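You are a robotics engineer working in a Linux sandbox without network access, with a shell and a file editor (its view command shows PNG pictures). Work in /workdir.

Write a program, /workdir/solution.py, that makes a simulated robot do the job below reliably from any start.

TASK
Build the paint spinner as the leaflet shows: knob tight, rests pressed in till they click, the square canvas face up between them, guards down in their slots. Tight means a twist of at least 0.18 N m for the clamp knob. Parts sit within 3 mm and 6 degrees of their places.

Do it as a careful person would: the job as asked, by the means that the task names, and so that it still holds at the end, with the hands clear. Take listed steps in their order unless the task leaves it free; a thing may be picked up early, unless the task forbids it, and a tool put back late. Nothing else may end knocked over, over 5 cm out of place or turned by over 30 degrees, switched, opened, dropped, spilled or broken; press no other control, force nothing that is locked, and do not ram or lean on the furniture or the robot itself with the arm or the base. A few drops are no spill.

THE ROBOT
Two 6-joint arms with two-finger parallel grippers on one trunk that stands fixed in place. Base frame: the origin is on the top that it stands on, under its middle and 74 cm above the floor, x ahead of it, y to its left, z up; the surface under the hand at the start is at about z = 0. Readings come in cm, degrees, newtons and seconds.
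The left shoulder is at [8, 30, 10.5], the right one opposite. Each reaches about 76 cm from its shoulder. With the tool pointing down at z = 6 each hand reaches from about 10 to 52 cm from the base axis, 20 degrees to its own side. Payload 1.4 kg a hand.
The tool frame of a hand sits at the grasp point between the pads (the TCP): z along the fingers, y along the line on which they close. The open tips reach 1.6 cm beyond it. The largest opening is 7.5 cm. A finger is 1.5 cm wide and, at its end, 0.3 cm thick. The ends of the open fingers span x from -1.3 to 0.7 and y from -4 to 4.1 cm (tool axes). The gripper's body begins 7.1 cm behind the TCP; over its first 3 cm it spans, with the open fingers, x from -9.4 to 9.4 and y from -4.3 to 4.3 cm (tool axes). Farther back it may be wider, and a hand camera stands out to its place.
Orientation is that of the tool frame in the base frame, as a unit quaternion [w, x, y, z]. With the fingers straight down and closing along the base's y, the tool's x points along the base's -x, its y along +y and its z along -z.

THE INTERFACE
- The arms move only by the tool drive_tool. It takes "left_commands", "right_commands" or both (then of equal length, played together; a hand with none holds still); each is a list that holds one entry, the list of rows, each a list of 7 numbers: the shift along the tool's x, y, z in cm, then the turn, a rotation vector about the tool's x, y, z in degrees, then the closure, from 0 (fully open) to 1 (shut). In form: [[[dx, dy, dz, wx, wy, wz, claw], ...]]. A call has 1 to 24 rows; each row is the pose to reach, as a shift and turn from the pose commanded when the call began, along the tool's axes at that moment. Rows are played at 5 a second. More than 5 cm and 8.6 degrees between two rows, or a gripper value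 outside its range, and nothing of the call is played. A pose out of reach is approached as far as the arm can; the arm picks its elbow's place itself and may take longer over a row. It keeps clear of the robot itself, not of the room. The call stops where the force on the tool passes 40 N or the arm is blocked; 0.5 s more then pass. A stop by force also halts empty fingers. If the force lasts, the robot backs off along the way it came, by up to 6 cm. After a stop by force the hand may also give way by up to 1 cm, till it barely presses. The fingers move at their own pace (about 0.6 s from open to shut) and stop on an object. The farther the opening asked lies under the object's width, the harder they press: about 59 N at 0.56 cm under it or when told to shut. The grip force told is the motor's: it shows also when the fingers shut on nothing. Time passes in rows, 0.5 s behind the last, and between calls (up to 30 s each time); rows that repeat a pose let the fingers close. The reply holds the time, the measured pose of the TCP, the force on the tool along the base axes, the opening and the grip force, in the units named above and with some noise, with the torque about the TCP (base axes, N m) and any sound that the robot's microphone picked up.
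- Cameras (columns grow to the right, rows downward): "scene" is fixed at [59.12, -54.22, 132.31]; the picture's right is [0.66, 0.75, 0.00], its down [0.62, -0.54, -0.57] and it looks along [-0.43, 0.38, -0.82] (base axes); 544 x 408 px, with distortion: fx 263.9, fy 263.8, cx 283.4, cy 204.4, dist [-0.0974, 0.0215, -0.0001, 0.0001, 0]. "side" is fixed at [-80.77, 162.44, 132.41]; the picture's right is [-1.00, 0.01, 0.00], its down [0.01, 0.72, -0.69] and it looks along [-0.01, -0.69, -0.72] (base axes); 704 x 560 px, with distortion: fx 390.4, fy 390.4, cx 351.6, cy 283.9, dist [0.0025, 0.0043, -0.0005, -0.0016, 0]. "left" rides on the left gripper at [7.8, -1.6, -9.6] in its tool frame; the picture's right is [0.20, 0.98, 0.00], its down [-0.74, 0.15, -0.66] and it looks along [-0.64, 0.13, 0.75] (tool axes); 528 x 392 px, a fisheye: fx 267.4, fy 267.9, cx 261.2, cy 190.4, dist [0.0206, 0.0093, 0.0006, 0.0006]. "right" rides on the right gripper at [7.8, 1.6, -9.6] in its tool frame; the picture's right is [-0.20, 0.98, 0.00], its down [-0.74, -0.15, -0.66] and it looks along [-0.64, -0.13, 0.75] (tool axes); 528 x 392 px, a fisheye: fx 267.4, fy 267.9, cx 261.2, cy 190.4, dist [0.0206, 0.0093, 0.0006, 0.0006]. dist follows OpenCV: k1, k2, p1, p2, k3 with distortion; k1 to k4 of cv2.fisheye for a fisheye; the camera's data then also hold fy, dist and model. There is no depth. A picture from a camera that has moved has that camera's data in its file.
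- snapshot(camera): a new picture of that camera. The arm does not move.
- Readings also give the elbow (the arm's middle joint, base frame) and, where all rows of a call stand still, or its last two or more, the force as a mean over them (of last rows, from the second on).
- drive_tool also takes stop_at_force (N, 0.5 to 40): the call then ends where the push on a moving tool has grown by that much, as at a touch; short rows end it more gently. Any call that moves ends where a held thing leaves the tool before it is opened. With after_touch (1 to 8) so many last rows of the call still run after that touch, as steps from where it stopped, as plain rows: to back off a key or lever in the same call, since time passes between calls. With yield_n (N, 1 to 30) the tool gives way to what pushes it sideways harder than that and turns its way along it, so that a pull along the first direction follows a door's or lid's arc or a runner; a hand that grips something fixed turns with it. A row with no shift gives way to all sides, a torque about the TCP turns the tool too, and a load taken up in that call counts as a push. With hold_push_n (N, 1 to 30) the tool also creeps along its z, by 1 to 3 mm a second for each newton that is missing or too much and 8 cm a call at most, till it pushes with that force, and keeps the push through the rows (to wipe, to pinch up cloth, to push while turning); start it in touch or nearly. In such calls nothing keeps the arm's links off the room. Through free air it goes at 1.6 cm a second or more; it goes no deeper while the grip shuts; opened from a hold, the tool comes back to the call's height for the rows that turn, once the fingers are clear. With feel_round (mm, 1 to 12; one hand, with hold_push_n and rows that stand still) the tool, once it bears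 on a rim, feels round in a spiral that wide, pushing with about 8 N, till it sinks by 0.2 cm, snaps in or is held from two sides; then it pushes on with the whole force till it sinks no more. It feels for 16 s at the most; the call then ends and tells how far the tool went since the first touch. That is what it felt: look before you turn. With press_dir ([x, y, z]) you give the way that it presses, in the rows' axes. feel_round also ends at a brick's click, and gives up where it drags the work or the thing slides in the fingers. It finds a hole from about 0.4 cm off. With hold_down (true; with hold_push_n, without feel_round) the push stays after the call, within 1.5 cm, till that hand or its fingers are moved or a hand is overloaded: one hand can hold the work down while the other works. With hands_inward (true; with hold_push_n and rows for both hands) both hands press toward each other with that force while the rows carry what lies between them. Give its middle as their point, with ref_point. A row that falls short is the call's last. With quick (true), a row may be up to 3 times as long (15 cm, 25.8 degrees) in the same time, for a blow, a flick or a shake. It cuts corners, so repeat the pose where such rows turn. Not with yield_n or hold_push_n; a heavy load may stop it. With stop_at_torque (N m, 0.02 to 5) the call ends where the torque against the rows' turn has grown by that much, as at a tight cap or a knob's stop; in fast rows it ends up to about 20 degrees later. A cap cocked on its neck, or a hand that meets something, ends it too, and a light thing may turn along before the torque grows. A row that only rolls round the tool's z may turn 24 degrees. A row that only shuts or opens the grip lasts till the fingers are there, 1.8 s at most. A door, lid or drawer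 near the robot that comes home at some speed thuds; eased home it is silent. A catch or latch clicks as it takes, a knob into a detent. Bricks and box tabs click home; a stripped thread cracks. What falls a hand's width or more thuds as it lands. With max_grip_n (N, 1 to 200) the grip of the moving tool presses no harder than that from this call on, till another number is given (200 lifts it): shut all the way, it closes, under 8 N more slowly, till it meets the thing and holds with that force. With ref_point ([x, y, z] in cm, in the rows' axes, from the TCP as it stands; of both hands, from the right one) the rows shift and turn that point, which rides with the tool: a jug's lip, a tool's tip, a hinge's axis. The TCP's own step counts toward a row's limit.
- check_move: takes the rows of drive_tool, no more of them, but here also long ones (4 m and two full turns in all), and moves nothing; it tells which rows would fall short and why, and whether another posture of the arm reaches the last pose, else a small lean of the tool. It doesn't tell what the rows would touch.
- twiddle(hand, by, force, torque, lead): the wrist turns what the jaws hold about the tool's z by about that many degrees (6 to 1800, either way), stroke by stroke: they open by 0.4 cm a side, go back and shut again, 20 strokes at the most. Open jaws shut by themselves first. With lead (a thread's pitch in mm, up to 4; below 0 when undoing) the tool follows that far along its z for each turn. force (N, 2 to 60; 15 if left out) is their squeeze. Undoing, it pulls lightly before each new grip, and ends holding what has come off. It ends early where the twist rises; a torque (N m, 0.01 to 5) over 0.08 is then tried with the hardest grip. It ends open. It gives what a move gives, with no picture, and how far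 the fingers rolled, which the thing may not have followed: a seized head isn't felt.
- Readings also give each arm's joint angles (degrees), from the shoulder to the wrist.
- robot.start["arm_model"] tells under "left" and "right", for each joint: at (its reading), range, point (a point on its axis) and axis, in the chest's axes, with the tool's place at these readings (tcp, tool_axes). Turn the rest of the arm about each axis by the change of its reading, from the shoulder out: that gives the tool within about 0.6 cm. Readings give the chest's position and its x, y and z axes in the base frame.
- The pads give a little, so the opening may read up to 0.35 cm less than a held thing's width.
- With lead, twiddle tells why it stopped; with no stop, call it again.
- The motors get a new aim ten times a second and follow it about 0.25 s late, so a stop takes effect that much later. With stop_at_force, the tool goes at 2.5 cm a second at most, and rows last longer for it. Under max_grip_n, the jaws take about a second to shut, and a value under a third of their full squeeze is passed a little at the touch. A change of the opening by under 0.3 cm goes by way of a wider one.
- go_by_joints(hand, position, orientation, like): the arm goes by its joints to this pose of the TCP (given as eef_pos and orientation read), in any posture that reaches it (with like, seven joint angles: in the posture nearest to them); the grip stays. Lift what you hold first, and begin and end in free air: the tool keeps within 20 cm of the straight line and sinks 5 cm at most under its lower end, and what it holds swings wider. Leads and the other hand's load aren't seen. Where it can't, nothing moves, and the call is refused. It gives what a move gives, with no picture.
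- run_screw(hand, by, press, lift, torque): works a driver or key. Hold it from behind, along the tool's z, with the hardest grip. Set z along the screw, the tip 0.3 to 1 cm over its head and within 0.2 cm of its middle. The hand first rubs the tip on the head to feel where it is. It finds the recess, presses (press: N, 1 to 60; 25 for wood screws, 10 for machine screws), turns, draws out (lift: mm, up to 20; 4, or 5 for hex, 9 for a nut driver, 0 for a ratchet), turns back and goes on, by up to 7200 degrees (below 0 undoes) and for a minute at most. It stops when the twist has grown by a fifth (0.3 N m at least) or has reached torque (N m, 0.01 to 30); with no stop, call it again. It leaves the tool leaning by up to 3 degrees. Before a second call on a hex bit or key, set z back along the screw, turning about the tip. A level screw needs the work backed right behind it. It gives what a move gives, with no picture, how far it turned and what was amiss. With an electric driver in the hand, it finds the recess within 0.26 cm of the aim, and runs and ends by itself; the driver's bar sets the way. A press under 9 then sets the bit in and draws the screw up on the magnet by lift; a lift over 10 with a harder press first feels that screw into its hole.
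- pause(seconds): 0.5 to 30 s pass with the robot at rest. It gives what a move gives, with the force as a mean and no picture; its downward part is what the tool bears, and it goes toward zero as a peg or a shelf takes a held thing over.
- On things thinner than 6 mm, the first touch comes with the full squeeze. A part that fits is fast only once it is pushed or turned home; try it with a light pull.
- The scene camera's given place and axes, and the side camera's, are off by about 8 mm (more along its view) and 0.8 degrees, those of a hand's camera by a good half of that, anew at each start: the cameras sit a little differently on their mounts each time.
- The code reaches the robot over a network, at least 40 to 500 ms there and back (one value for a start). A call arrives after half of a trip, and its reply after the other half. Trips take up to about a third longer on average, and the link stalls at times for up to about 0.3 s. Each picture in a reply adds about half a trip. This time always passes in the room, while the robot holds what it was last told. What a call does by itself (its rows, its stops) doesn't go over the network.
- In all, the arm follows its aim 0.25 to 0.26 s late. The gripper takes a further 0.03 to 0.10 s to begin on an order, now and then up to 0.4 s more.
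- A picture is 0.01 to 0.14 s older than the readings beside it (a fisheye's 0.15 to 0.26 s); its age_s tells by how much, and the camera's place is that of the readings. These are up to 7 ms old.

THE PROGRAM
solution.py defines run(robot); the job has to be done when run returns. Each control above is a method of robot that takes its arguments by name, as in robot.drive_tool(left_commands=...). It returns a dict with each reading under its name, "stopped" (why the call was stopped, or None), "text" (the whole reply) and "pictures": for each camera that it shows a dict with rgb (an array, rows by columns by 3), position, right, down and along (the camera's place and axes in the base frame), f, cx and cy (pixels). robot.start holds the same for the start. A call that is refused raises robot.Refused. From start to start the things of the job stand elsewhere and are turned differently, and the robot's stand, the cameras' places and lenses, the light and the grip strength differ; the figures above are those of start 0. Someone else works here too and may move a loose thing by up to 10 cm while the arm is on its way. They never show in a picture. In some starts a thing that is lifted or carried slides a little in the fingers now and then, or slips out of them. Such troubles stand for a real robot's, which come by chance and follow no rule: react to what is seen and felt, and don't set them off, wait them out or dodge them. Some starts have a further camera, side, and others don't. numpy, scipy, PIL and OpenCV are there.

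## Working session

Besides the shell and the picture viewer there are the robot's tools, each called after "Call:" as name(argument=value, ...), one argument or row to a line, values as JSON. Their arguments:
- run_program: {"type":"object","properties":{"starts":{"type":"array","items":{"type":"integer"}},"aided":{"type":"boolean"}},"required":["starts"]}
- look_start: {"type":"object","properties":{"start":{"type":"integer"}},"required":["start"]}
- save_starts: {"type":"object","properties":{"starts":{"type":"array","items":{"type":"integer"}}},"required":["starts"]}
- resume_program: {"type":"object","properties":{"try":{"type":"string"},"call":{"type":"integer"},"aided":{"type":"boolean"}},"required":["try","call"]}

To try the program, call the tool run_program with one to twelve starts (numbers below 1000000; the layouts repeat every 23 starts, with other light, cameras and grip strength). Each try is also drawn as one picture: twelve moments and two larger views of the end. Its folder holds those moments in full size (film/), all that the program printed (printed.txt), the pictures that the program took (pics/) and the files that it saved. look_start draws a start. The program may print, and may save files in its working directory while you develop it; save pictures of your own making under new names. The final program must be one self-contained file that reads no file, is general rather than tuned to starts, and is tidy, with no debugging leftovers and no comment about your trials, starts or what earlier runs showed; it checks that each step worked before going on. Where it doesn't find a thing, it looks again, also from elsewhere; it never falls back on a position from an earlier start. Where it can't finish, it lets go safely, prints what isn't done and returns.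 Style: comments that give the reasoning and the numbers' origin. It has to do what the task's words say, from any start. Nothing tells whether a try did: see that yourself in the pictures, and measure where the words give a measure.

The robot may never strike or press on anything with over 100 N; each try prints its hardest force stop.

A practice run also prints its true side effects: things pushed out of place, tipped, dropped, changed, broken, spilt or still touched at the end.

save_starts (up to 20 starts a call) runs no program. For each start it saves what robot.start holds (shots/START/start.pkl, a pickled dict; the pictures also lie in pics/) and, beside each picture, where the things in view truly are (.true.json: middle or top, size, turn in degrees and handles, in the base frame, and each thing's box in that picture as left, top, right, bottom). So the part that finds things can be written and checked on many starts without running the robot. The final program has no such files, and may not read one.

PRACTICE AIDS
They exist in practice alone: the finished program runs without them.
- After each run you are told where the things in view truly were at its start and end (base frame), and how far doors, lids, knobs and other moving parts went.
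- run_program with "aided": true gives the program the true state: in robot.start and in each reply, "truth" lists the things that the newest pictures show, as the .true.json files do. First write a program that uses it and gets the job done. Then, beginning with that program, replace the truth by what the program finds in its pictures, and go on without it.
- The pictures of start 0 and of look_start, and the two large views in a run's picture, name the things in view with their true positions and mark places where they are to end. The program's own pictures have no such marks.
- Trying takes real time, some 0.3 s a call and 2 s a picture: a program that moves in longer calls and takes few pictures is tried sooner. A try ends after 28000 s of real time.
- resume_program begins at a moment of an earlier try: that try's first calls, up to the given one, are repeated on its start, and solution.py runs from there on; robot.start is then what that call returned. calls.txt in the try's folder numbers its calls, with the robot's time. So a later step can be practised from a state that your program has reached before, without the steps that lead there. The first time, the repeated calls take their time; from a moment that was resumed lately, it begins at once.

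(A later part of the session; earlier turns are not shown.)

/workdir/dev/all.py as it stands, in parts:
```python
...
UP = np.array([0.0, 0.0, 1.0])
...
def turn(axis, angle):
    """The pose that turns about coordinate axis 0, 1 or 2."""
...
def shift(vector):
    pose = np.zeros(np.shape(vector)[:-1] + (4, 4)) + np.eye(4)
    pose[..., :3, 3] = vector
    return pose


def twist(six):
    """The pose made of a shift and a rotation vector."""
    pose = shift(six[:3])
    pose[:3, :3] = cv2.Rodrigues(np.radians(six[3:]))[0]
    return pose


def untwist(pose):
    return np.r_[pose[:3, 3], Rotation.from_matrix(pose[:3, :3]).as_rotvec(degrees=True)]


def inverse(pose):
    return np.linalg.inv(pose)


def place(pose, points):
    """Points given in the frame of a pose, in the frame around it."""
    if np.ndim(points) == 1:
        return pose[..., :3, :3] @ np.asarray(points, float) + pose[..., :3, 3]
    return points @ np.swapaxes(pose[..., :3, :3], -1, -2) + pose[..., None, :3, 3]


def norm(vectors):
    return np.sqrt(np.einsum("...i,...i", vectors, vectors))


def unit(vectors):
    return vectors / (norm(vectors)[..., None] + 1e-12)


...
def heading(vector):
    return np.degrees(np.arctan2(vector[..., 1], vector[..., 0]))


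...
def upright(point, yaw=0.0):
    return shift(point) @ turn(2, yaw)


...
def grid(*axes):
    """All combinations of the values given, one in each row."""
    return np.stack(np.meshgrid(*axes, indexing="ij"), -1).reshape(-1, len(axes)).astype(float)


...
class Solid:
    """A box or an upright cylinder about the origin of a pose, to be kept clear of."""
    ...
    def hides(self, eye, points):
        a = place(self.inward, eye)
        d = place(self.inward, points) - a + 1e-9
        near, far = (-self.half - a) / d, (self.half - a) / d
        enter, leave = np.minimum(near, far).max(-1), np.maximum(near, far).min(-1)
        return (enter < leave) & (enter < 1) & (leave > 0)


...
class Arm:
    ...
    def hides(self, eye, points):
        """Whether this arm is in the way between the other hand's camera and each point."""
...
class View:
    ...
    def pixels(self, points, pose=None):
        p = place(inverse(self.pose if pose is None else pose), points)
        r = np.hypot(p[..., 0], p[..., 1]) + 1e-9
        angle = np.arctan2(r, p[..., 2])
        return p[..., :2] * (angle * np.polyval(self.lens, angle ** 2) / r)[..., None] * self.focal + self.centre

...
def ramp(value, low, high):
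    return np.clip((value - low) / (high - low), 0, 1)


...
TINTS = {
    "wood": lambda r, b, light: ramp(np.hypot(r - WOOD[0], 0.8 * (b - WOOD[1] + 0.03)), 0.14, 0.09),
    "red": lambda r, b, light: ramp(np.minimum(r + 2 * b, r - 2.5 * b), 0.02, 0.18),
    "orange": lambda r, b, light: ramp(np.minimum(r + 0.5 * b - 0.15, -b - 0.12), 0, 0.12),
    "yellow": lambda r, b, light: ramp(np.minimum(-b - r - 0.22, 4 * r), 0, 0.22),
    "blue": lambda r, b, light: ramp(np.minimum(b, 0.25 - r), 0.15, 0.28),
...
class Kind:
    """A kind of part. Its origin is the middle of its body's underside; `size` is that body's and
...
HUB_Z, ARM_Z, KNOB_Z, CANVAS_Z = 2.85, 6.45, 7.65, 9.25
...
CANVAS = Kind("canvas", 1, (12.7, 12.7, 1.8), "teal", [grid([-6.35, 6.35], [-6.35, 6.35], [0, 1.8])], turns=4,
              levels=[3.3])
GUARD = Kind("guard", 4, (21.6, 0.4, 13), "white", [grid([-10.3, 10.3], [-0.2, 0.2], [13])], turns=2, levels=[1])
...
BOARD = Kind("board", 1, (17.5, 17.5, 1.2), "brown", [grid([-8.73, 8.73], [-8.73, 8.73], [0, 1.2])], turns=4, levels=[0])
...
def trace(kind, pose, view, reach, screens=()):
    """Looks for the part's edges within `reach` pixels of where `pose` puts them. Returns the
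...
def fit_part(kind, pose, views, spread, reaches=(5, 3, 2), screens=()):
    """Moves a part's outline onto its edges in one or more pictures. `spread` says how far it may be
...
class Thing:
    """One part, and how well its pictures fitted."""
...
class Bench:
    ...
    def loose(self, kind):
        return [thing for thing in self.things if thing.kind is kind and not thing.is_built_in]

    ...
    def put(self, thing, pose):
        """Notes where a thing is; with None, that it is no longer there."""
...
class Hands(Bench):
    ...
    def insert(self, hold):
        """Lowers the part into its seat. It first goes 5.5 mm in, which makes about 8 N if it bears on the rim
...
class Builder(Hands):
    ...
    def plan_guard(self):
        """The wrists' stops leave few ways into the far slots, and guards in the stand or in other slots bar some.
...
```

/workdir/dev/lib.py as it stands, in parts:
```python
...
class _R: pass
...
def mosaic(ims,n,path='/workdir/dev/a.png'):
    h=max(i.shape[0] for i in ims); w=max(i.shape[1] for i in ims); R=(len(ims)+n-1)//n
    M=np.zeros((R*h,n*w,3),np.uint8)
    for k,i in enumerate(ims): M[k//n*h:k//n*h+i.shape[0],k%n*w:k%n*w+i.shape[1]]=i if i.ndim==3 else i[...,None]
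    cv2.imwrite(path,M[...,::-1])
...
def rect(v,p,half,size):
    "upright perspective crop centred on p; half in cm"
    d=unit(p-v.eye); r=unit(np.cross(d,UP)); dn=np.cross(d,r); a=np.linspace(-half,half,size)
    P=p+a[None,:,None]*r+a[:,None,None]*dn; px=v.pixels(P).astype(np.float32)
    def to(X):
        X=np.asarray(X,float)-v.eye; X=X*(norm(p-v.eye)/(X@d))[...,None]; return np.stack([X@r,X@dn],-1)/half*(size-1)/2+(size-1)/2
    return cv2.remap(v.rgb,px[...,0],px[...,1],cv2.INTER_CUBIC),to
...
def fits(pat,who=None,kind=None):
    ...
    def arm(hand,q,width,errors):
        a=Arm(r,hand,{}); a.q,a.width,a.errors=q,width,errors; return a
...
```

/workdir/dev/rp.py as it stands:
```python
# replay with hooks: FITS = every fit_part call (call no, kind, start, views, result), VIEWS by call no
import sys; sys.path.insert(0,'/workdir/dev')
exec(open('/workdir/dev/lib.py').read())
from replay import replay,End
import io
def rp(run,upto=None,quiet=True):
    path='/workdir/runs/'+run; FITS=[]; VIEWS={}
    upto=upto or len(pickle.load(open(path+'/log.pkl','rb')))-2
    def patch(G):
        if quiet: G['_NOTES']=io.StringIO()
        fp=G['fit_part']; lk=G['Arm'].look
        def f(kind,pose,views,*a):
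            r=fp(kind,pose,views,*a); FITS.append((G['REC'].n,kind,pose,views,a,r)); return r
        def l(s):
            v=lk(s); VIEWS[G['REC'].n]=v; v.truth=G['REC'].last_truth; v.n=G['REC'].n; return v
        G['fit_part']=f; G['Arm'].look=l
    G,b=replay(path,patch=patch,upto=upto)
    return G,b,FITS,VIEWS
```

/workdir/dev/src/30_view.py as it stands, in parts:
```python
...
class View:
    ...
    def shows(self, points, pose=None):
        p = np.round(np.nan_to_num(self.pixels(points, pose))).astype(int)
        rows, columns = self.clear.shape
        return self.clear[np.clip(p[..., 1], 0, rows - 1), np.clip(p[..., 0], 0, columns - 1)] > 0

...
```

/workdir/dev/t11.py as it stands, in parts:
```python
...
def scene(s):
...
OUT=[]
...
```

```bash
cd /workdir && cat dev/t11.py dev/replay.py dev/build.py | head -150; sed -n 1,95p dev/src/30_view.py
```

```text
# whole job on a kinematic stand-in from true layouts: tests planning only. usage: t11.py part(0/1) [list]
import sys,json; sys.path.insert(0,'dev')
import lib
from lib import *
class Fake:
    Refused=ZeroDivisionError
    def __init__(s,n):
        s.start=pickle.load(open(f'shots/{n}/start.pkl','rb')); s.r={k:v for k,v in s.start.items() if k!='pictures'}; s.r['text']='click'
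        s.T={h:chain(h,Arm(s,h,{}).q)[-1] for h in SIDE}; s.minw={h:0 for h in SIDE}; s.strokes=0; s.calls=0
    def drive_tool(s,**k):
        s.r['stopped']=None; s.calls+=1
        for h in SIDE:
            if h+'_commands' in k:
                r=np.array(k[h+'_commands'][0][-1]); s.T[h]=s.T[h]@twist(r[:6]); q=joints_of(h,s.T[h]); g=-SIDE[h]
                s.r.update({h+'_joint angles':[g*q[0],q[1],0,q[2],q[3],90+g*q[4],g*q[5]],h+'_eef_pos':s.T[h][:3,3],h+'_grip_width':max(s.minw[h],7.5*(1-r[6]))}); s.r['time']+=len(k[h+'_commands'][0])/5+.8
                s.r[h+'_wrist_torque']=[0,0,.5*(s.strokes>3)]
        if 'stop_at_torque' in k:
            s.strokes+=1
            if s.strokes>3: s.r['stopped']='torque'
        return dict(s.r)
class B(Builder):
    first={SPACER:shift([18,-8,0]),BEARING:shift([18,-8,0])}
    def sight_loose(s,h,r): s.robot.minw[h.arm.hand]=grip_width(h.kind)-.1; s.robot.r['time']+=.5
    def look_at_base(s,a): s.robot.r['time']+=1.5; return []
    def aim(s,*a): s.robot.r['time']+=1.5
    def sight_cross(s,*a): pass
    def fit_built(s,t,p,*a): return p,1
    def look_again(s,*a): pass
    def find(s,k):
        if not s.loose(k): t=Thing(k,s.first[k],1); s.put(t,t.pose)
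        t=min(s.loose(k),key=lambda t:tilt(t.pose)); s.first=dict(s.first); s.first[k]=t.pose; return t
    def grip_cross(s,arm,*a): s.robot.minw[arm.hand]=2.7; super().grip_cross(arm,*a)
    def free_helper(s):
        super().free_helper(); s.robot.minw={h:0 for h in SIDE}
    def feel(s,h): return True
def scene(s):
    r=Fake(s); b=B(r); T={}
    for f in glob.glob(f'shots/{s}/**/*.true.json',recursive=True):
        J=json.load(open(f))
        for t in (J if isinstance(J,list) else [v for v in J.values() if isinstance(v,list)][0]):
            if t not in T.setdefault(t['name'],[]) and all(u['centre']!=t['centre'] for u in T[t['name']]): T[t['name']].append(t)
    t=T['spinner base'][0]; b.base=upright([*t['centre'][:2],0],t['yaw']+90); b.add_base(); b.set_wall(min(b.wall_y,b.base[1,3]-49))
    b.raise_hands()
    del b.solids['unseen']; b.solids['leaflets']=Solid.spanning([0,b.wall_y+20,-1],[25,b.wall_y+66,32],shift([b.base[0,3]+15,0,0])@turn(1,25))
    b.solids["clutter"] = Solid.spanning([-200, -200, -50], [200, 200, 2.2])
    for k in KINDS:
        for t in T.get(TN.get(k.name,'spinner parts board'),[]):
            th=Thing(k,true_pose({'W':np.eye(4)},k,t),1); th.tilt=t['tilt']; b.put(th,th.pose)
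    b.add_supports(); b.narrow_view={}
    for arm in b.arms:
        b.narrow_view[arm] = View(r.start["pictures"][arm.hand], arm, arm.q); b.narrow_view[arm].clear = b.narrow_view[arm].clear_of_hand(0.5)
    return b
OUT=[]
def nt(*a):
    if a[0]=='==': OUT.append('%s%.0f'%(a[2][0],a[3]))
    elif a[0]=='TROUBLE': OUT.append('!'+a[1][9:-2])
    elif a[0]=='guards' and min(a[1])>3: OUT.append(''.join('FLNR....'[i] for i in a[2])+str(a[3]))
    elif a[0]=='steady': OUT.append("(%d,%d)"%(a[1],a[3]))
lib.note=nt; lib.rel=lib.tell=lib.sense=lambda *a:''
if __name__=='__main__':
  S=eval(sys.argv[2]) if len(sys.argv)>2 else range(23)
  for s in list(S)[int(sys.argv[1])::2]:
    b=scene(s); OUT.clear(); T0=time.time()
    steps=b.steps(); import os
    if os.environ.get('G'):
        steps=steps[12:]
        for t in list(b.things):
            if t.kind not in (GUARD,BOARD): b.put(t,None)
        c=Thing(CANVAS,None,1); c.is_built_in=True; b.put(c,b.base@upright(CANVAS_Z*UP,20))
    for name,plan,fin in steps[:int(os.environ.get('N',99))]:
        OUT.append(name.split()[-1 if 'bear' in name else 0][:3].upper()); t0=time.time()
        try: b.install(plan,fin)
        except Exception as e:
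            import traceback; OUT.append('FAILED '+(repr(e) if isinstance(e,Trouble) else traceback.format_exc()[-700:])); break
        if time.time()-t0>15: OUT.append('[%ds]'%(time.time()-t0))
    print(s,*OUT,'| cpu',round(time.time()-T0),'sim',round(b.robot.r['time']),flush=True)
import pickle,cv2,sys,numpy as np
class End(BaseException): pass
class Refused(Exception): pass
def dec(r):
    r=dict(r); r['pictures']={h:dict(p,rgb=cv2.imdecode(p['rgb'],1)) for h,p in r.get('pictures',{}).items()}; return r
class Replay:
    is_replay=True; Refused=Refused
    def __init__(s,path,upto=10**9):
        s.log=pickle.load(open(path+'/log.pkl','rb')); s.start=dec(s.log[0][2]); s.i=0; s.upto=upto
    def __getattr__(s,n):
        def f(**k):
            s.i+=1
            if s.i>=len(s.log) or s.i>s.upto: raise End('end of log')
            m,kk,r=s.log[s.i]
            if m!=n: raise End(f'diverged at {s.i}: {m} logged, {n} asked')
            if 'refused' in r: raise Refused(r['refused'])
            return dec(r)
        return f
def replay(path,src=None,upto=10**9,patch=None):
    G={'__name__':'sol'}; f=src or path+'/solution.py'; exec(compile(open(f).read(),f,'exec'),G)
    if patch: patch(G)
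    B=[]; init=G['Bench'].__init__
    def ini(s,*a): B.append(s); init(s,*a)
    G['Bench'].__init__=ini
    try: G['run'](Replay(path,upto))
    except End as e: print(e)
    return G,(B or [None])[0]
if __name__=='__main__': replay(*sys.argv[1:])
import glob,sys
src=''.join(open(f).read() for f in sorted(glob.glob('/workdir/dev/src/*.py')))
for f in sys.argv[1:]: src+='\n'+open(f).read()
src+=open('/workdir/dev/harness.py').read()
compile(src,'solution.py','exec'); open('/workdir/solution.py','w').write(src)
# ---------------------------------------------------------------- pictures

def pose_of_picture(picture):
    pose = shift(picture["position"])
    axes = np.array([picture["right"], picture["down"], picture["along"]]).T
    pose[:3, :3] = Rotation.from_matrix(axes).as_matrix()
    return pose


def sample(image, pixels):
    """Image values at a rows-by-columns array of fractional pixels."""
    p = pixels.astype(np.float32)
    return cv2.remap(image, p[..., 0], p[..., 1], cv2.INTER_LINEAR, borderMode=cv2.BORDER_CONSTANT)


class View:
    """A fisheye picture from a hand, and the true pose of the camera that took it."""

    def __init__(self, picture, arm, q):
        self.rgb, self.arm, self.q, self.width = picture["rgb"], arm, q, arm.width
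        self.focal = np.array([picture["f"], picture["fy"]])
        self.centre = np.array([picture["cx"], picture["cy"]])
        self.lens = np.r_[np.array(picture["dist"])[::-1], 1]
        self.smooth = cv2.GaussianBlur(self.rgb.astype(np.uint16) * 64, (0, 0), 0.6)
        self.update_pose()

    def update_pose(self):
        self.pose = self.arm.tool(self.q) @ self.arm.mount()
        self.clear = self.clear_of_hand(self.width)
        # How far (cm) the camera may be from that pose: what the calibration leaves.
        self.doubt = 0.15

    @property
    def eye(self):
        return self.pose[:3, 3]

    def pixels(self, points, pose=None):
        p = place(inverse(self.pose if pose is None else pose), points)
        r = np.hypot(p[..., 0], p[..., 1]) + 1e-9
        angle = np.arctan2(r, p[..., 2])
        return p[..., :2] * (angle * np.polyval(self.lens, angle ** 2) / r)[..., None] * self.focal + self.centre

    def rays(self, pixels):
        m = (np.asarray(pixels, float) - self.centre) / self.focal
        angle = bent = norm(m) + 1e-9
        for _ in range(5):
            angle = bent / np.polyval(self.lens, angle ** 2)
        local = np.concatenate([m * (np.sin(angle) / bent)[..., None], np.cos(angle)[..., None]], -1)
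        return local @ self.pose[:3, :3].T

    def at_height(self, pixels, z):
        rays = self.rays(pixels)
        return self.eye + rays * ((z - self.eye[2]) / np.minimum(rays[..., 2], -0.02))[..., None]

    def clear_of_hand(self, opening):
        """1 where the picture shows neither its black corners nor the hand itself."""
        clear = np.zeros(self.rgb.shape[:2], np.uint8)
        cv2.circle(clear, tuple(int(c) for c in self.centre), int(1.1 * self.focal[0]), 1, -1)
        mount, y = self.arm.mount(), opening / 2
        # Cross-sections of a finger: z, x of its back edge, thickness.
        cuts = [(1.6, -0.75, 0.33), (-1.25, -3.1, 0.8), (-5.2, -6.5, 2.6), (-7.3, -7, 2.6)]
        shapes = [np.array([(x, s * (y + t), z) for z, back, thick in pair
                            for x, t in ((0.58, 0), (0.58, thick), (back, 0), (back, 0.3))])
                  for s in (-1, 1) for pair in zip(cuts, cuts[1:])]
        shapes.append(grid([0.6, -3], np.linspace(-5, 5, 9), [-6.3, -12]))
        for corners in shapes:
            hull = cv2.convexHull(np.round(self.pixels(corners, mount)).astype(np.int32))
            cv2.fillConvexPoly(clear, hull, 0)
        return cv2.erode(clear, np.ones((5, 5), np.uint8), borderValue=0)

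    def shows(self, points, pose=None):
        p = np.round(np.nan_to_num(self.pixels(points, pose))).astype(int)
        rows, columns = self.clear.shape
        return self.clear[np.clip(p[..., 1], 0, rows - 1), np.clip(p[..., 0], 0, columns - 1)] > 0

    def likeness(self, tint, colours):
        logs = np.log(colours + 8)
        r, b = (logs[..., k] - logs[..., 1] - cast for k, cast in zip((0, 2), self.arm.colour_cast))
        return TINTS[tint](r, b, colours[..., 1])

    def plan(self, image, frame, half, scale):
        """`image` laid out on the x-y plane of `frame`, `scale` px to the cm, rows along x."""
        axis = np.arange(-half, half, 1 / scale)
        coarse = np.linspace(axis[0], axis[-1], 41)
        pixels = self.pixels(place(frame, grid(coarse, coarse, [0]))).reshape(41, 41, 2).astype(np.float32)
        index = grid(*[np.linspace(0, 40, len(axis))] * 2).T.reshape(2, len(axis), -1)
        pixels = np.stack([ndimage.map_coordinates(pixels[..., k], index, order=1) for k in (0, 1)], -1)
        return sample(image, pixels), sample(self.clear, pixels) > 0


# ------------------------------------------------------------- calibration

# The straight edges of the right hand's fingers that its camera sees in outline, triangulated
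# from pictures at several openings: two ends (tool frame, fingers shut), which finger, and on
# which side (in y) the air is. The left hand is the mirror image.
```

```bash
cd /workdir && grep -n "BASE_HALF\b.*=\|SLOT_AT.*=\|TRAY_Z.*=" dev/src/30_view.py; cat > /tmp/v.py <<'E'
exec(open('dev/lib.py').read())
C=[]
for c in fits('023_start[345]*','sight_held'):
    for v in c['views']:
        if v.doubt<.1:
            for k in range(4):
                F=c['base']@turn(2,90*k); pts=place(F,grid([10,13],[10,13],[0,7.5]))
                if v.shows(pts).all() and not any(s.hides(v.eye,pts).any() for s in c['screens'] if not hasattr(s,'half') or s.half[2]>6) and not Solid(c['pose']@shift(6.5*UP),[10.8,.2,6.5]).hides(v.eye,pts).any(): C.append((norm(v.eye-pts.mean(0)),place(inverse(F),v.eye)-[11.5,11.5,4],v,F))
C.sort(key=lambda c:c[0]); S=[]
for c in C:
    if all(unit(c[1])@unit(d[1])<.96 for d in S): S.append(c)
ims=[]
for d,e,v,F in S[:8]:
    im,to=rect(v,place(F,[11.5,11.5,4]),6,380); im=(255*(im/255)**.6).astype(np.uint8)
    for p in to(place(F,grid([10.1,12.8],[10.1,12.8],[0,7.5]))): cv2.circle(im,tuple((p*8).round().astype(int)),12,(255,0,0),-1,cv2.LINE_AA,3)
    ims.append(im); print(round(d),e.round())
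mosaic(ims,4)
E
python3 /tmp/v.py
```

```text
104:TRAY_Z, SEAT_Z, PIN_TOP = 1.3, 2.5, 5.5
105:BASE_HALF, POST_INNER, POST_TOP, SLOT_AT = 12.8, 10.1, 7.5, 11.8
26 [13.  9. 21.]
29 [ 5. -9. 27.]
33 [-23. -20.  14.]
37 [-9. 16. 32.]
38 [-18.  18.  27.]
40 [-32.  13.  21.]
41 [-14. -29.  26.]
```

View /workdir/dev/a.png

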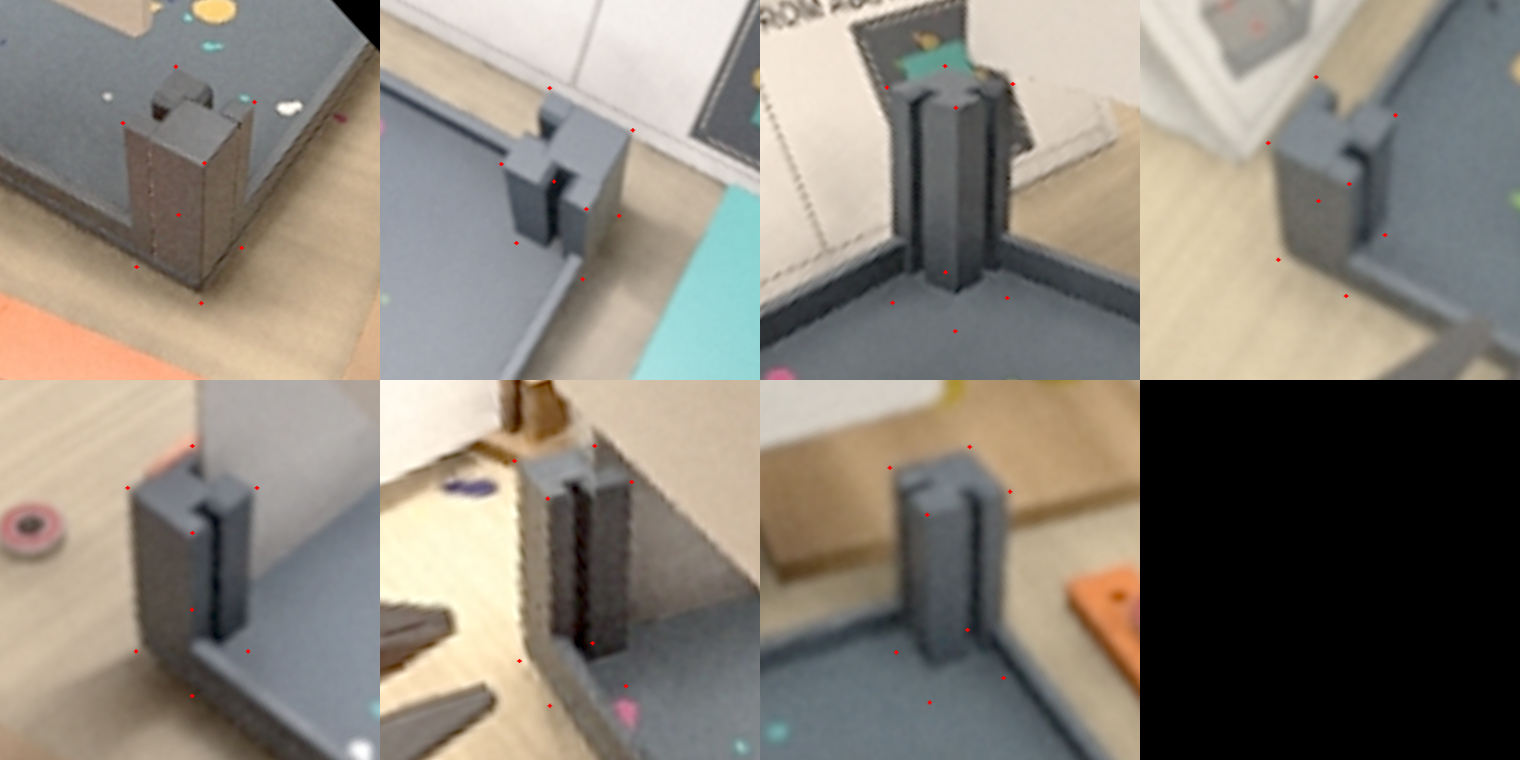

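```bash
cd /workdir && cat > /tmp/v.py <<'E'
exec(open('dev/lib.py').read())
def mk(i=10.1,o=12.8,t=7.5,lo=.6,hi=2.7,p=12.8):
    return Kind("base",1,(25.6,25.6,t),"any",[grid([-p,p],[-p,p],[lo,hi])]+[grid([i,o],[i,o],[hi,t])*[*s,1] for s in grid([-1,1],[-1,1])],turns=4)
K=mk(); import collections
R=collections.defaultdict(list); V=[]
for c in fits('023_start[345]*','sight_held'):
    for v in c['views']:
        if v.doubt<.1 and c['result'][1]>.55:
            sc=[s for s in c['screens'] if not hasattr(s,'half') or s.half[2]>6 or s.half[1]>6 and s.half[0]>6]+[Solid(c['result'][0]@shift(6.5*UP),[11,.3,6.7])]
            V.append((v,c['base'],sc))
for tint in ('any','black'):
  K.tint=tint; E=[]
  for v,B,sc in V:
    P,s=fit_part(K,B,[v],[.2,.2,.2,.3,.3,.3],(5,3,2),sc); tr=trace(K,B,v,2.5,sc)
    if tr is None: continue
    E.append(np.r_[untwist(inverse(B@shift(7*UP))@P@shift(7*UP)),s,tr[4]])
    if tint=='any':
      for p,n,o,m in zip(*tr[:4]):
        a=np.sort(np.abs(p[:2])); k=('z%.1f'%p[2]+('i' if a[0]>10.09 and a[1]<12.79 else '') if min(abs(p[2]-z) for z in (.6,2.7,7.5))<.01 else 'v%.1f,%.1f'%tuple(a))
        if m>.4: R[k].append(o*norm(place(B,p)-v.eye)/267)
  E=np.array(E); print(tint,len(E),E.mean(0),E.std(0),np.percentile(E[:,6],[2,10,50]))
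for k,x in sorted(R.items()): print(k,len(x),np.percentile(x,[25,50,75]))
E
python3 /tmp/v.py
```

```text
any 49 [-0.05  0.   -0.11  0.04 -0.15 -0.04  0.6   0.43] [0.11 0.07 0.14 0.39 0.39 0.31 0.05 0.1 ] [0.47 0.53 0.6 ]
black 49 [ 0.02  0.   -0.12  0.02  0.07  0.02  0.66  0.43] [0.11 0.12 0.08 0.24 0.29 0.18 0.14 0.1 ] [0.33 0.5  0.66]
v10.1,10.1 123 [-0.05 -0.03 -0.02]
v10.1,12.8 1007 [-0.06 -0.04  0.  ]
v12.8,12.8 230 [-0.03  0.    0.06]
z0.6 705 [0.   0.02 0.15]
z2.7 3002 [-0.26 -0.18  0.  ]
z7.5 659 [-0.07 -0.05 -0.02]
z7.5i 154 [-0.06 -0.04 -0.02]
```

```bash
cd /workdir && sed -i 's/^K=mk();/K=mk(*eval(sys.argv[1]));/; s/for z in (.6,2.7,7.5)/for z in eval(sys.argv[1])[2:5]/; s/grid(\[i,o\],\[i,o\],\[hi,t\])/grid([i,o],[i,o],[hi-.4,t])/' /tmp/v.py; python3 /tmp/v.py '(10.14,12.78,7.45,.55,2.3,12.8)' > /tmp/o1 & python3 /tmp/v.py '(10.14,12.78,7.45,.5,2.4,12.8)'; wait; cat /tmp/o1
```

```text
any 49 [-0.06  0.01  0.02  0.04 -0.02 -0.07  0.6   0.43] [0.1  0.05 0.16 0.37 0.43 0.31 0.06 0.1 ] [0.46 0.52 0.61]
black 49 [ 0.04  0.01  0.05 -0.07  0.04  0.    0.69  0.43] [0.11 0.13 0.08 0.25 0.26 0.19 0.13 0.1 ] [0.39 0.51 0.73]
v10.1,10.1 132 [0.   0.01 0.03]
v10.1,12.8 1007 [0.   0.   0.04]
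v12.8,12.8 211 [0.   0.   0.09]
z0.5 705 [-0.03  0.02  0.15]
z2.4 2991 [-0.1   0.    0.05]
z7.5i 814 [-0.03  0.    0.04]
any 49 [-0.07  0.02  0.06  0.04  0.01 -0.08  0.6   0.43] [0.1  0.05 0.17 0.39 0.45 0.31 0.07 0.1 ] [0.45 0.52 0.62]
black 49 [ 0.05  0.02  0.1  -0.09  0.03 -0.01  0.68  0.43] [0.11 0.13 0.09 0.28 0.29 0.19 0.13 0.1 ] [0.38 0.49 0.72]
v10.1,10.1 149 [0.   0.02 0.03]
v10.1,12.8 1115 [0.   0.   0.04]
v12.8,12.8 232 [0.   0.01 0.09]
z0.6 703 [-0.03  0.02  0.15]
z2.3 2992 [-0.18  0.03  0.1 ]
z7.5i 814 [-0.03  0.    0.04]
```

```bash
cd /workdir && cat > /tmp/v.py <<'E'
exec(open('dev/lib.py').read())
TINTS['dark']=lambda r,b,l: ramp(l,170,70)*1.0
TINTS['dark2']=lambda r,b,l: ramp(l-150*(b-r).clip(max=0),200,80)
def mk(tint,plate,i=10.14,o=12.79,t=7.45,lo=.5,hi=2.4,p=12.8):
    return Kind("base",1,(25.6,25.6,14),tint,[grid([-p,p],[-p,p],[lo,hi])]*plate+[grid([i,o],[i,o],[1.3,t])*[*s,1] for s in grid([-1,1],[-1,1])],turns=4)
class Posts(Kind):
    def outline(s,eye):
        p,d,h=Kind.outline(s,eye); k=p[:,2]>2.5; return p[k],d[k],h[k]
V=[]; rng=np.random.default_rng(0)
for c in fits('023_start[345]*','sight_held'):
    for v in c['views']:
        if v.doubt<.1 and c['result'][1]>.5:
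            sc=[s for s in c['screens'] if not hasattr(s,'half') or s.half[2]>6 or s.half[1]>6 and s.half[0]>6]+[Solid(c['result'][0]@shift(6.5*UP),[11,.3,6.7])]
            V.append((v,c['base'],sc))
for tint,plate in eval(sys.argv[1]):
  K=mk(tint,plate==1); E=[]; S=[]; E0=[]
  if plate==2: K.__class__=Posts
  for v,B,sc in V*2:
    B0=B@twist(rng.normal(0,[.15,.15,.15,.2,.2,.2]))
    P,s=fit_part(K,B0,[v],[.15,.15,.15,.2,.2,.2],(5,3,2),sc); T=grid([-11.5,11.5],[-11.5,11.5],[7.5]); T=T[v.shows(place(B,T))]
    if not len(T): continue
    T=T[np.argsort(norm(place(B,T)-v.eye))[:2]]
    for Q,L in ((P,E),(B0,E0)): L+=list(norm(np.cross(place(Q,T)-place(B,T),unit(place(B,T)-v.eye))))
    S.append(s)
  print(tint,plate,len(S),np.percentile(E0,[50,90]),np.percentile(E,[50,75,90,97]),np.percentile(S,[3,10,50]))
E
python3 /tmp/v.py "[(t,p) for t in ('any','black') for p in (1,2)]" > /tmp/o1 & python3 /tmp/v.py "[(t,p) for t in ('dark','dark2') for p in (0,1,2)]"; wait; cat /tmp/o1
```

```text
dark 0 128 [0.2  0.35] [0.03 0.05 0.1  0.22] [0.55 0.6  0.68]
dark 1 128 [0.19 0.33] [0.08 0.16 0.31 0.42] [0.59 0.62 0.73]
dark 2 128 [0.2  0.37] [0.04 0.06 0.15 0.31] [0.61 0.63 0.74]
dark2 0 128 [0.18 0.33] [0.03 0.05 0.08 0.16] [0.54 0.6  0.73]
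dark2 1 128 [0.17 0.33] [0.07 0.12 0.23 0.37] [0.57 0.61 0.78]
dark2 2 128 [0.19 0.35] [0.04 0.06 0.09 0.23] [0.66 0.69 0.8 ]
any 1 128 [0.2  0.35] [0.09 0.19 0.32 0.42] [0.44 0.52 0.6 ]
any 2 128 [0.19 0.33] [0.04 0.06 0.13 0.27] [0.52 0.56 0.66]
black 1 128 [0.2  0.37] [0.07 0.15 0.23 0.3 ] [0.33 0.53 0.73]
black 2 128 [0.18 0.33] [0.04 0.06 0.12 0.25] [0.46 0.56 0.66]
```

```bash
cd /workdir; cat dev/ed.py dev/two.sh; cat > dev/t12.py <<'E'
# caches the planning state at each guard's hover (fake robot) for watcher tests
import sys; sys.path.insert(0,'dev'); a=sys.argv; sys.argv=a[:1]
from t11 import *
import copy
for s in eval(a[2])[int(a[1])::2]:
    b=scene(s); OUT.clear(); H=[]
    for t in list(b.things):
        if t.kind not in (GUARD,BOARD): b.put(t,None)
    c=Thing(CANVAS,None,1); c.is_built_in=True; b.put(c,b.base@upright(CANVAS_Z*UP,20))
    for k in range(6):
        if not b.loose(GUARD): break
        h=b.plan_guard()
        H.append(dict(hand=h.arm.hand,holding=h.holding,goal=h.goal,source=h.source,cost=h.cost,others=[(t.pose,t.is_built_in) for t in b.things if t.kind is GUARD and t is not h.thing]))
        h.thing.is_built_in=True; b.put(h.thing,h.goal)
    pickle.dump(H,open('dev/data/guards%d.pk'%s,'wb'))
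    print(s,'%.0f,%.0f'%tuple(b.base[:2,3]),*['%s%s l%.0f x%.1f c%.0f |'%('FLNR'[int(round(heading((inverse(b.base)@h['goal'])[:3,3])/90))%4],h['hand'][0],np.degrees(np.arctan2(h['holding'][0,2],-h['holding'][2,2])),h['holding'][0,3],h['cost']) for h in H],flush=True)
E
time sh dev/two.sh dev/t12.py 'list(range(23))'
```

```text
import glob
def edit(n,*pairs):
    p=glob.glob('/workdir/dev/src/%s*.py'%n)[0] if isinstance(n,int) else n; s=open(p).read()
    for a,b in zip(pairs[::2],pairs[1::2]):
        if isinstance(a,tuple):
            assert s.count(a[0])==1,(s.count(a[0]),a[0]); i=s.index(a[0]); j=s.index(a[1],i+1) if a[1] else len(s); s=s[:i]+b+s[j:]
        else:
            assert s.count(a)==1,(s.count(a),a); s=s.replace(a,b)
    open(p,'w').write(s)
export OMP_NUM_THREADS=1 OPENBLAS_NUM_THREADS=1; python3 $1 0 $2 > /tmp/a 2>&1 & python3 $1 1 $2 > /tmp/b 2>&1; wait; cat /tmp/a /tmp/b
0 39,-19 Nl l42 x-2.0 c1 | Ll l54 x-3.6 c2 | Fl l66 x-5.1 c3 | Rr l24 x-0.5 c0 | Ll l54 x-3.6 c2 |
2 36,-28 Rr l24 x-0.5 c0 | Nl l54 x-2.0 c1 | Fl l78 x-5.0 c5 | Lr l36 x-0.4 c1 |
4 40,-10 Nl l30 x-0.4 c0 | Ll l30 x-2.0 c1 | Rr l36 x-3.6 c1 | Fr l72 x-3.4 c5 |
6 40,-4 Ll l30 x-0.4 c0 | Nl l30 x-0.4 c0 | Rr l54 x-3.6 c2 | Fl l66 x-3.5 c3 |
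8 40,-10 Nl l30 x-2.0 c1 | Ll l30 x-2.0 c1 | Rr l42 x-3.6 c1 | Fr l72 x-3.4 c5 |
10 40,1 Ll l24 x-0.5 c0 | Nl l24 x-0.5 c0 | Rl l54 x-2.0 c2 | Fl l66 x-3.5 c3 |
12 40,0 Ll l24 x-0.5 c0 | Nl l30 x-0.4 c0 | Rl l54 x-2.0 c2 | Fl l72 x-3.4 c5 |
14 39,-28 Rr l24 x-0.5 c0 | Nl l54 x-3.6 c2 | Fl l84 x-8.1 c6 | Lr l36 x-0.4 c1 |
16 40,-29 Rr l24 x-0.5 c0 | Nl l60 x-1.9 c2 | Fl l84 x-8.1 c7 | Lr l24 x-0.5 c0 |
18 40,-14 Rr l36 x-0.4 c1 | Nl l36 x-0.4 c1 | Ll l36 x-2.0 c1 | Fl l72 x-3.4 c5 |
20 39,-9 Nl l30 x-0.4 c0 | Ll l30 x-2.0 c0 | Rr l60 x-3.5 c3 | Fl l66 x-3.5 c3 |
22 38,-9 Nl l30 x-0.4 c0 | Ll l30 x-0.4 c0 | Fl l66 x-3.5 c3 | Rr l24 x-0.5 c0 | Nl l30 x-0.4 c0 |
1 34,-14 Nl l30 x-2.0 c0 | Ll l36 x-2.0 c1 | Rr l36 x2.8 c1 | Fl l60 x-3.5 c3 |
3 38,-6 Nl l30 x-0.4 c0 | Ll l30 x-0.4 c0 | Fl l60 x-3.5 c2 | Rl l72 x-3.4 c4 |
5 38,0 Ll l24 x-0.5 c0 | Nl l24 x-0.5 c0 | Rl l54 x-2.0 c2 | Fl l60 x-3.5 c2 |
7 40,-20 Rr l36 x-0.4 c1 | Nl l42 x-3.6 c1 | Lr l42 x-2.0 c1 | Fl l72 x-5.0 c6 |
9 39,1 Ll l24 x-0.5 c0 | Nl l30 x-0.4 c0 | Rl l48 x-3.6 c2 | Fl l66 x-3.5 c3 |
11 38,-28 Rr l24 x-0.5 c0 | Nl l54 x-2.0 c2 | Fl l78 x-9.8 c7 | Lr l30 x-0.4 c0 |
13 40,-19 Rr l24 x1.1 c1 | Nl l42 x-2.0 c1 | Fl l78 x-5.0 c5 | Lr l30 x1.2 c1 |
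15 40,-9 Nl l30 x-0.4 c0 | Ll l30 x-2.0 c0 | Rr l66 x-3.5 c3 | Fl l66 x-5.1 c3 |
17 40,-9 Nl l30 x-0.4 c0 | Ll l30 x-2.0 c1 | Rr l42 x-3.6 c1 | Fl l66 x-3.5 c3 |
19 37,-13 Nl l30 x-2.0 c0 | Ll l36 x-2.0 c1 | Rr l42 x-3.6 c1 | Fl l66 x-3.5 c3 |
21 40,-19 Rr l24 x-2.1 c0 | Nl l42 x-2.0 c1 | Fl l72 x-6.6 c5 | Lr l36 x-2.0 c1 |
real	2m46.708s
user	5m8.399s
sys	0m5.216s
```

```bash
cd /workdir && cat > /tmp/v.py <<'E'
exec(open('dev/rp.py').read())
run,n=sys.argv[1],int(sys.argv[2])
G,b,F,V=rp(run,n)
T=G['REC'].truth; tb=T['spinner base'][-1]; W=b.base@inverse(upright([*tb['centre'][:2],0],tb['yaw']+90))
for t in T['splash guard']: print('true',place(W,np.array(t['centre'])),t['yaw'],t['tilt'])
for t in b.things:
    if t.kind.name=='guard': print(t.middle,t.score)
ims=[]
for v in sorted(b.views,key=lambda v:-v.shows(place(b.loose(G['GUARD'])[0].pose,grid([-10,0,10],[-6,0,6],[13]))).mean())[:4]:
    im=v.rgb.copy()
    for t in b.loose(G['GUARD']):
        for p in v.pixels(place(t.pose,grid([-10.8,10.8],[0],[13]))): cv2.circle(im,tuple(p.astype(int)),3,(255,0,0),-1)
    ims.append(cv2.resize(im,None,fx=.7,fy=.7))
pickle.dump(ims,open('/tmp/%s.pk'%run,'wb')); print(len(b.views))
E
python3 /tmp/v.py 023_start41 81 > /tmp/o1 & python3 /tmp/v.py 023_start53 173; wait; cat /tmp/o1; python3 -c "
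exec(open('dev/lib.py').read())
A=[pickle.load(open('/tmp/023_start%d.pk'%s,'rb')) for s in (41,53)]; mosaic(A[0]+A[1],4)"
```

```text
end of log
true [45.18  2.23  7.5 ] 1.0 0
true [45.18  2.13 12.4 ] 1.0 0
true [ 40.77 -32.3   16.3 ] 2.0 1
true [ 40.28 -31.99  13.4 ] 2.0 1
true [44.09 13.95  7.5 ] 1.0 3
true [45.22 10.23  7.5 ] 1.0 0
true [45.25  6.23  7.5 ] 1.0 0
true [ 40.28 -31.99   7.8 ] 2.0 0
[ 40.29 -32.18   7.8 ] 0.9126416274883774
[43.75 13.81  7.5 ] 0.9007927237624398
[46.57 10.5   7.5 ] 0.8860687261026241
[44.33  6.57  7.5 ] 0.8284370291666943
7
end of log
true [37.66 19.16  7.5 ] 11.0 0
true [38.41 15.15  7.5 ] 11.0 0
true [39.17 11.24  7.5 ] 11.0 0
true [39.83  7.34  7.5 ] 11.0 0
[38.28 15.    7.5 ] 0.9784651282923108
[38.88 11.23  7.5 ] 0.9647244336989957
[40.24  7.48  7.5 ] 0.9507744342149685
31
```

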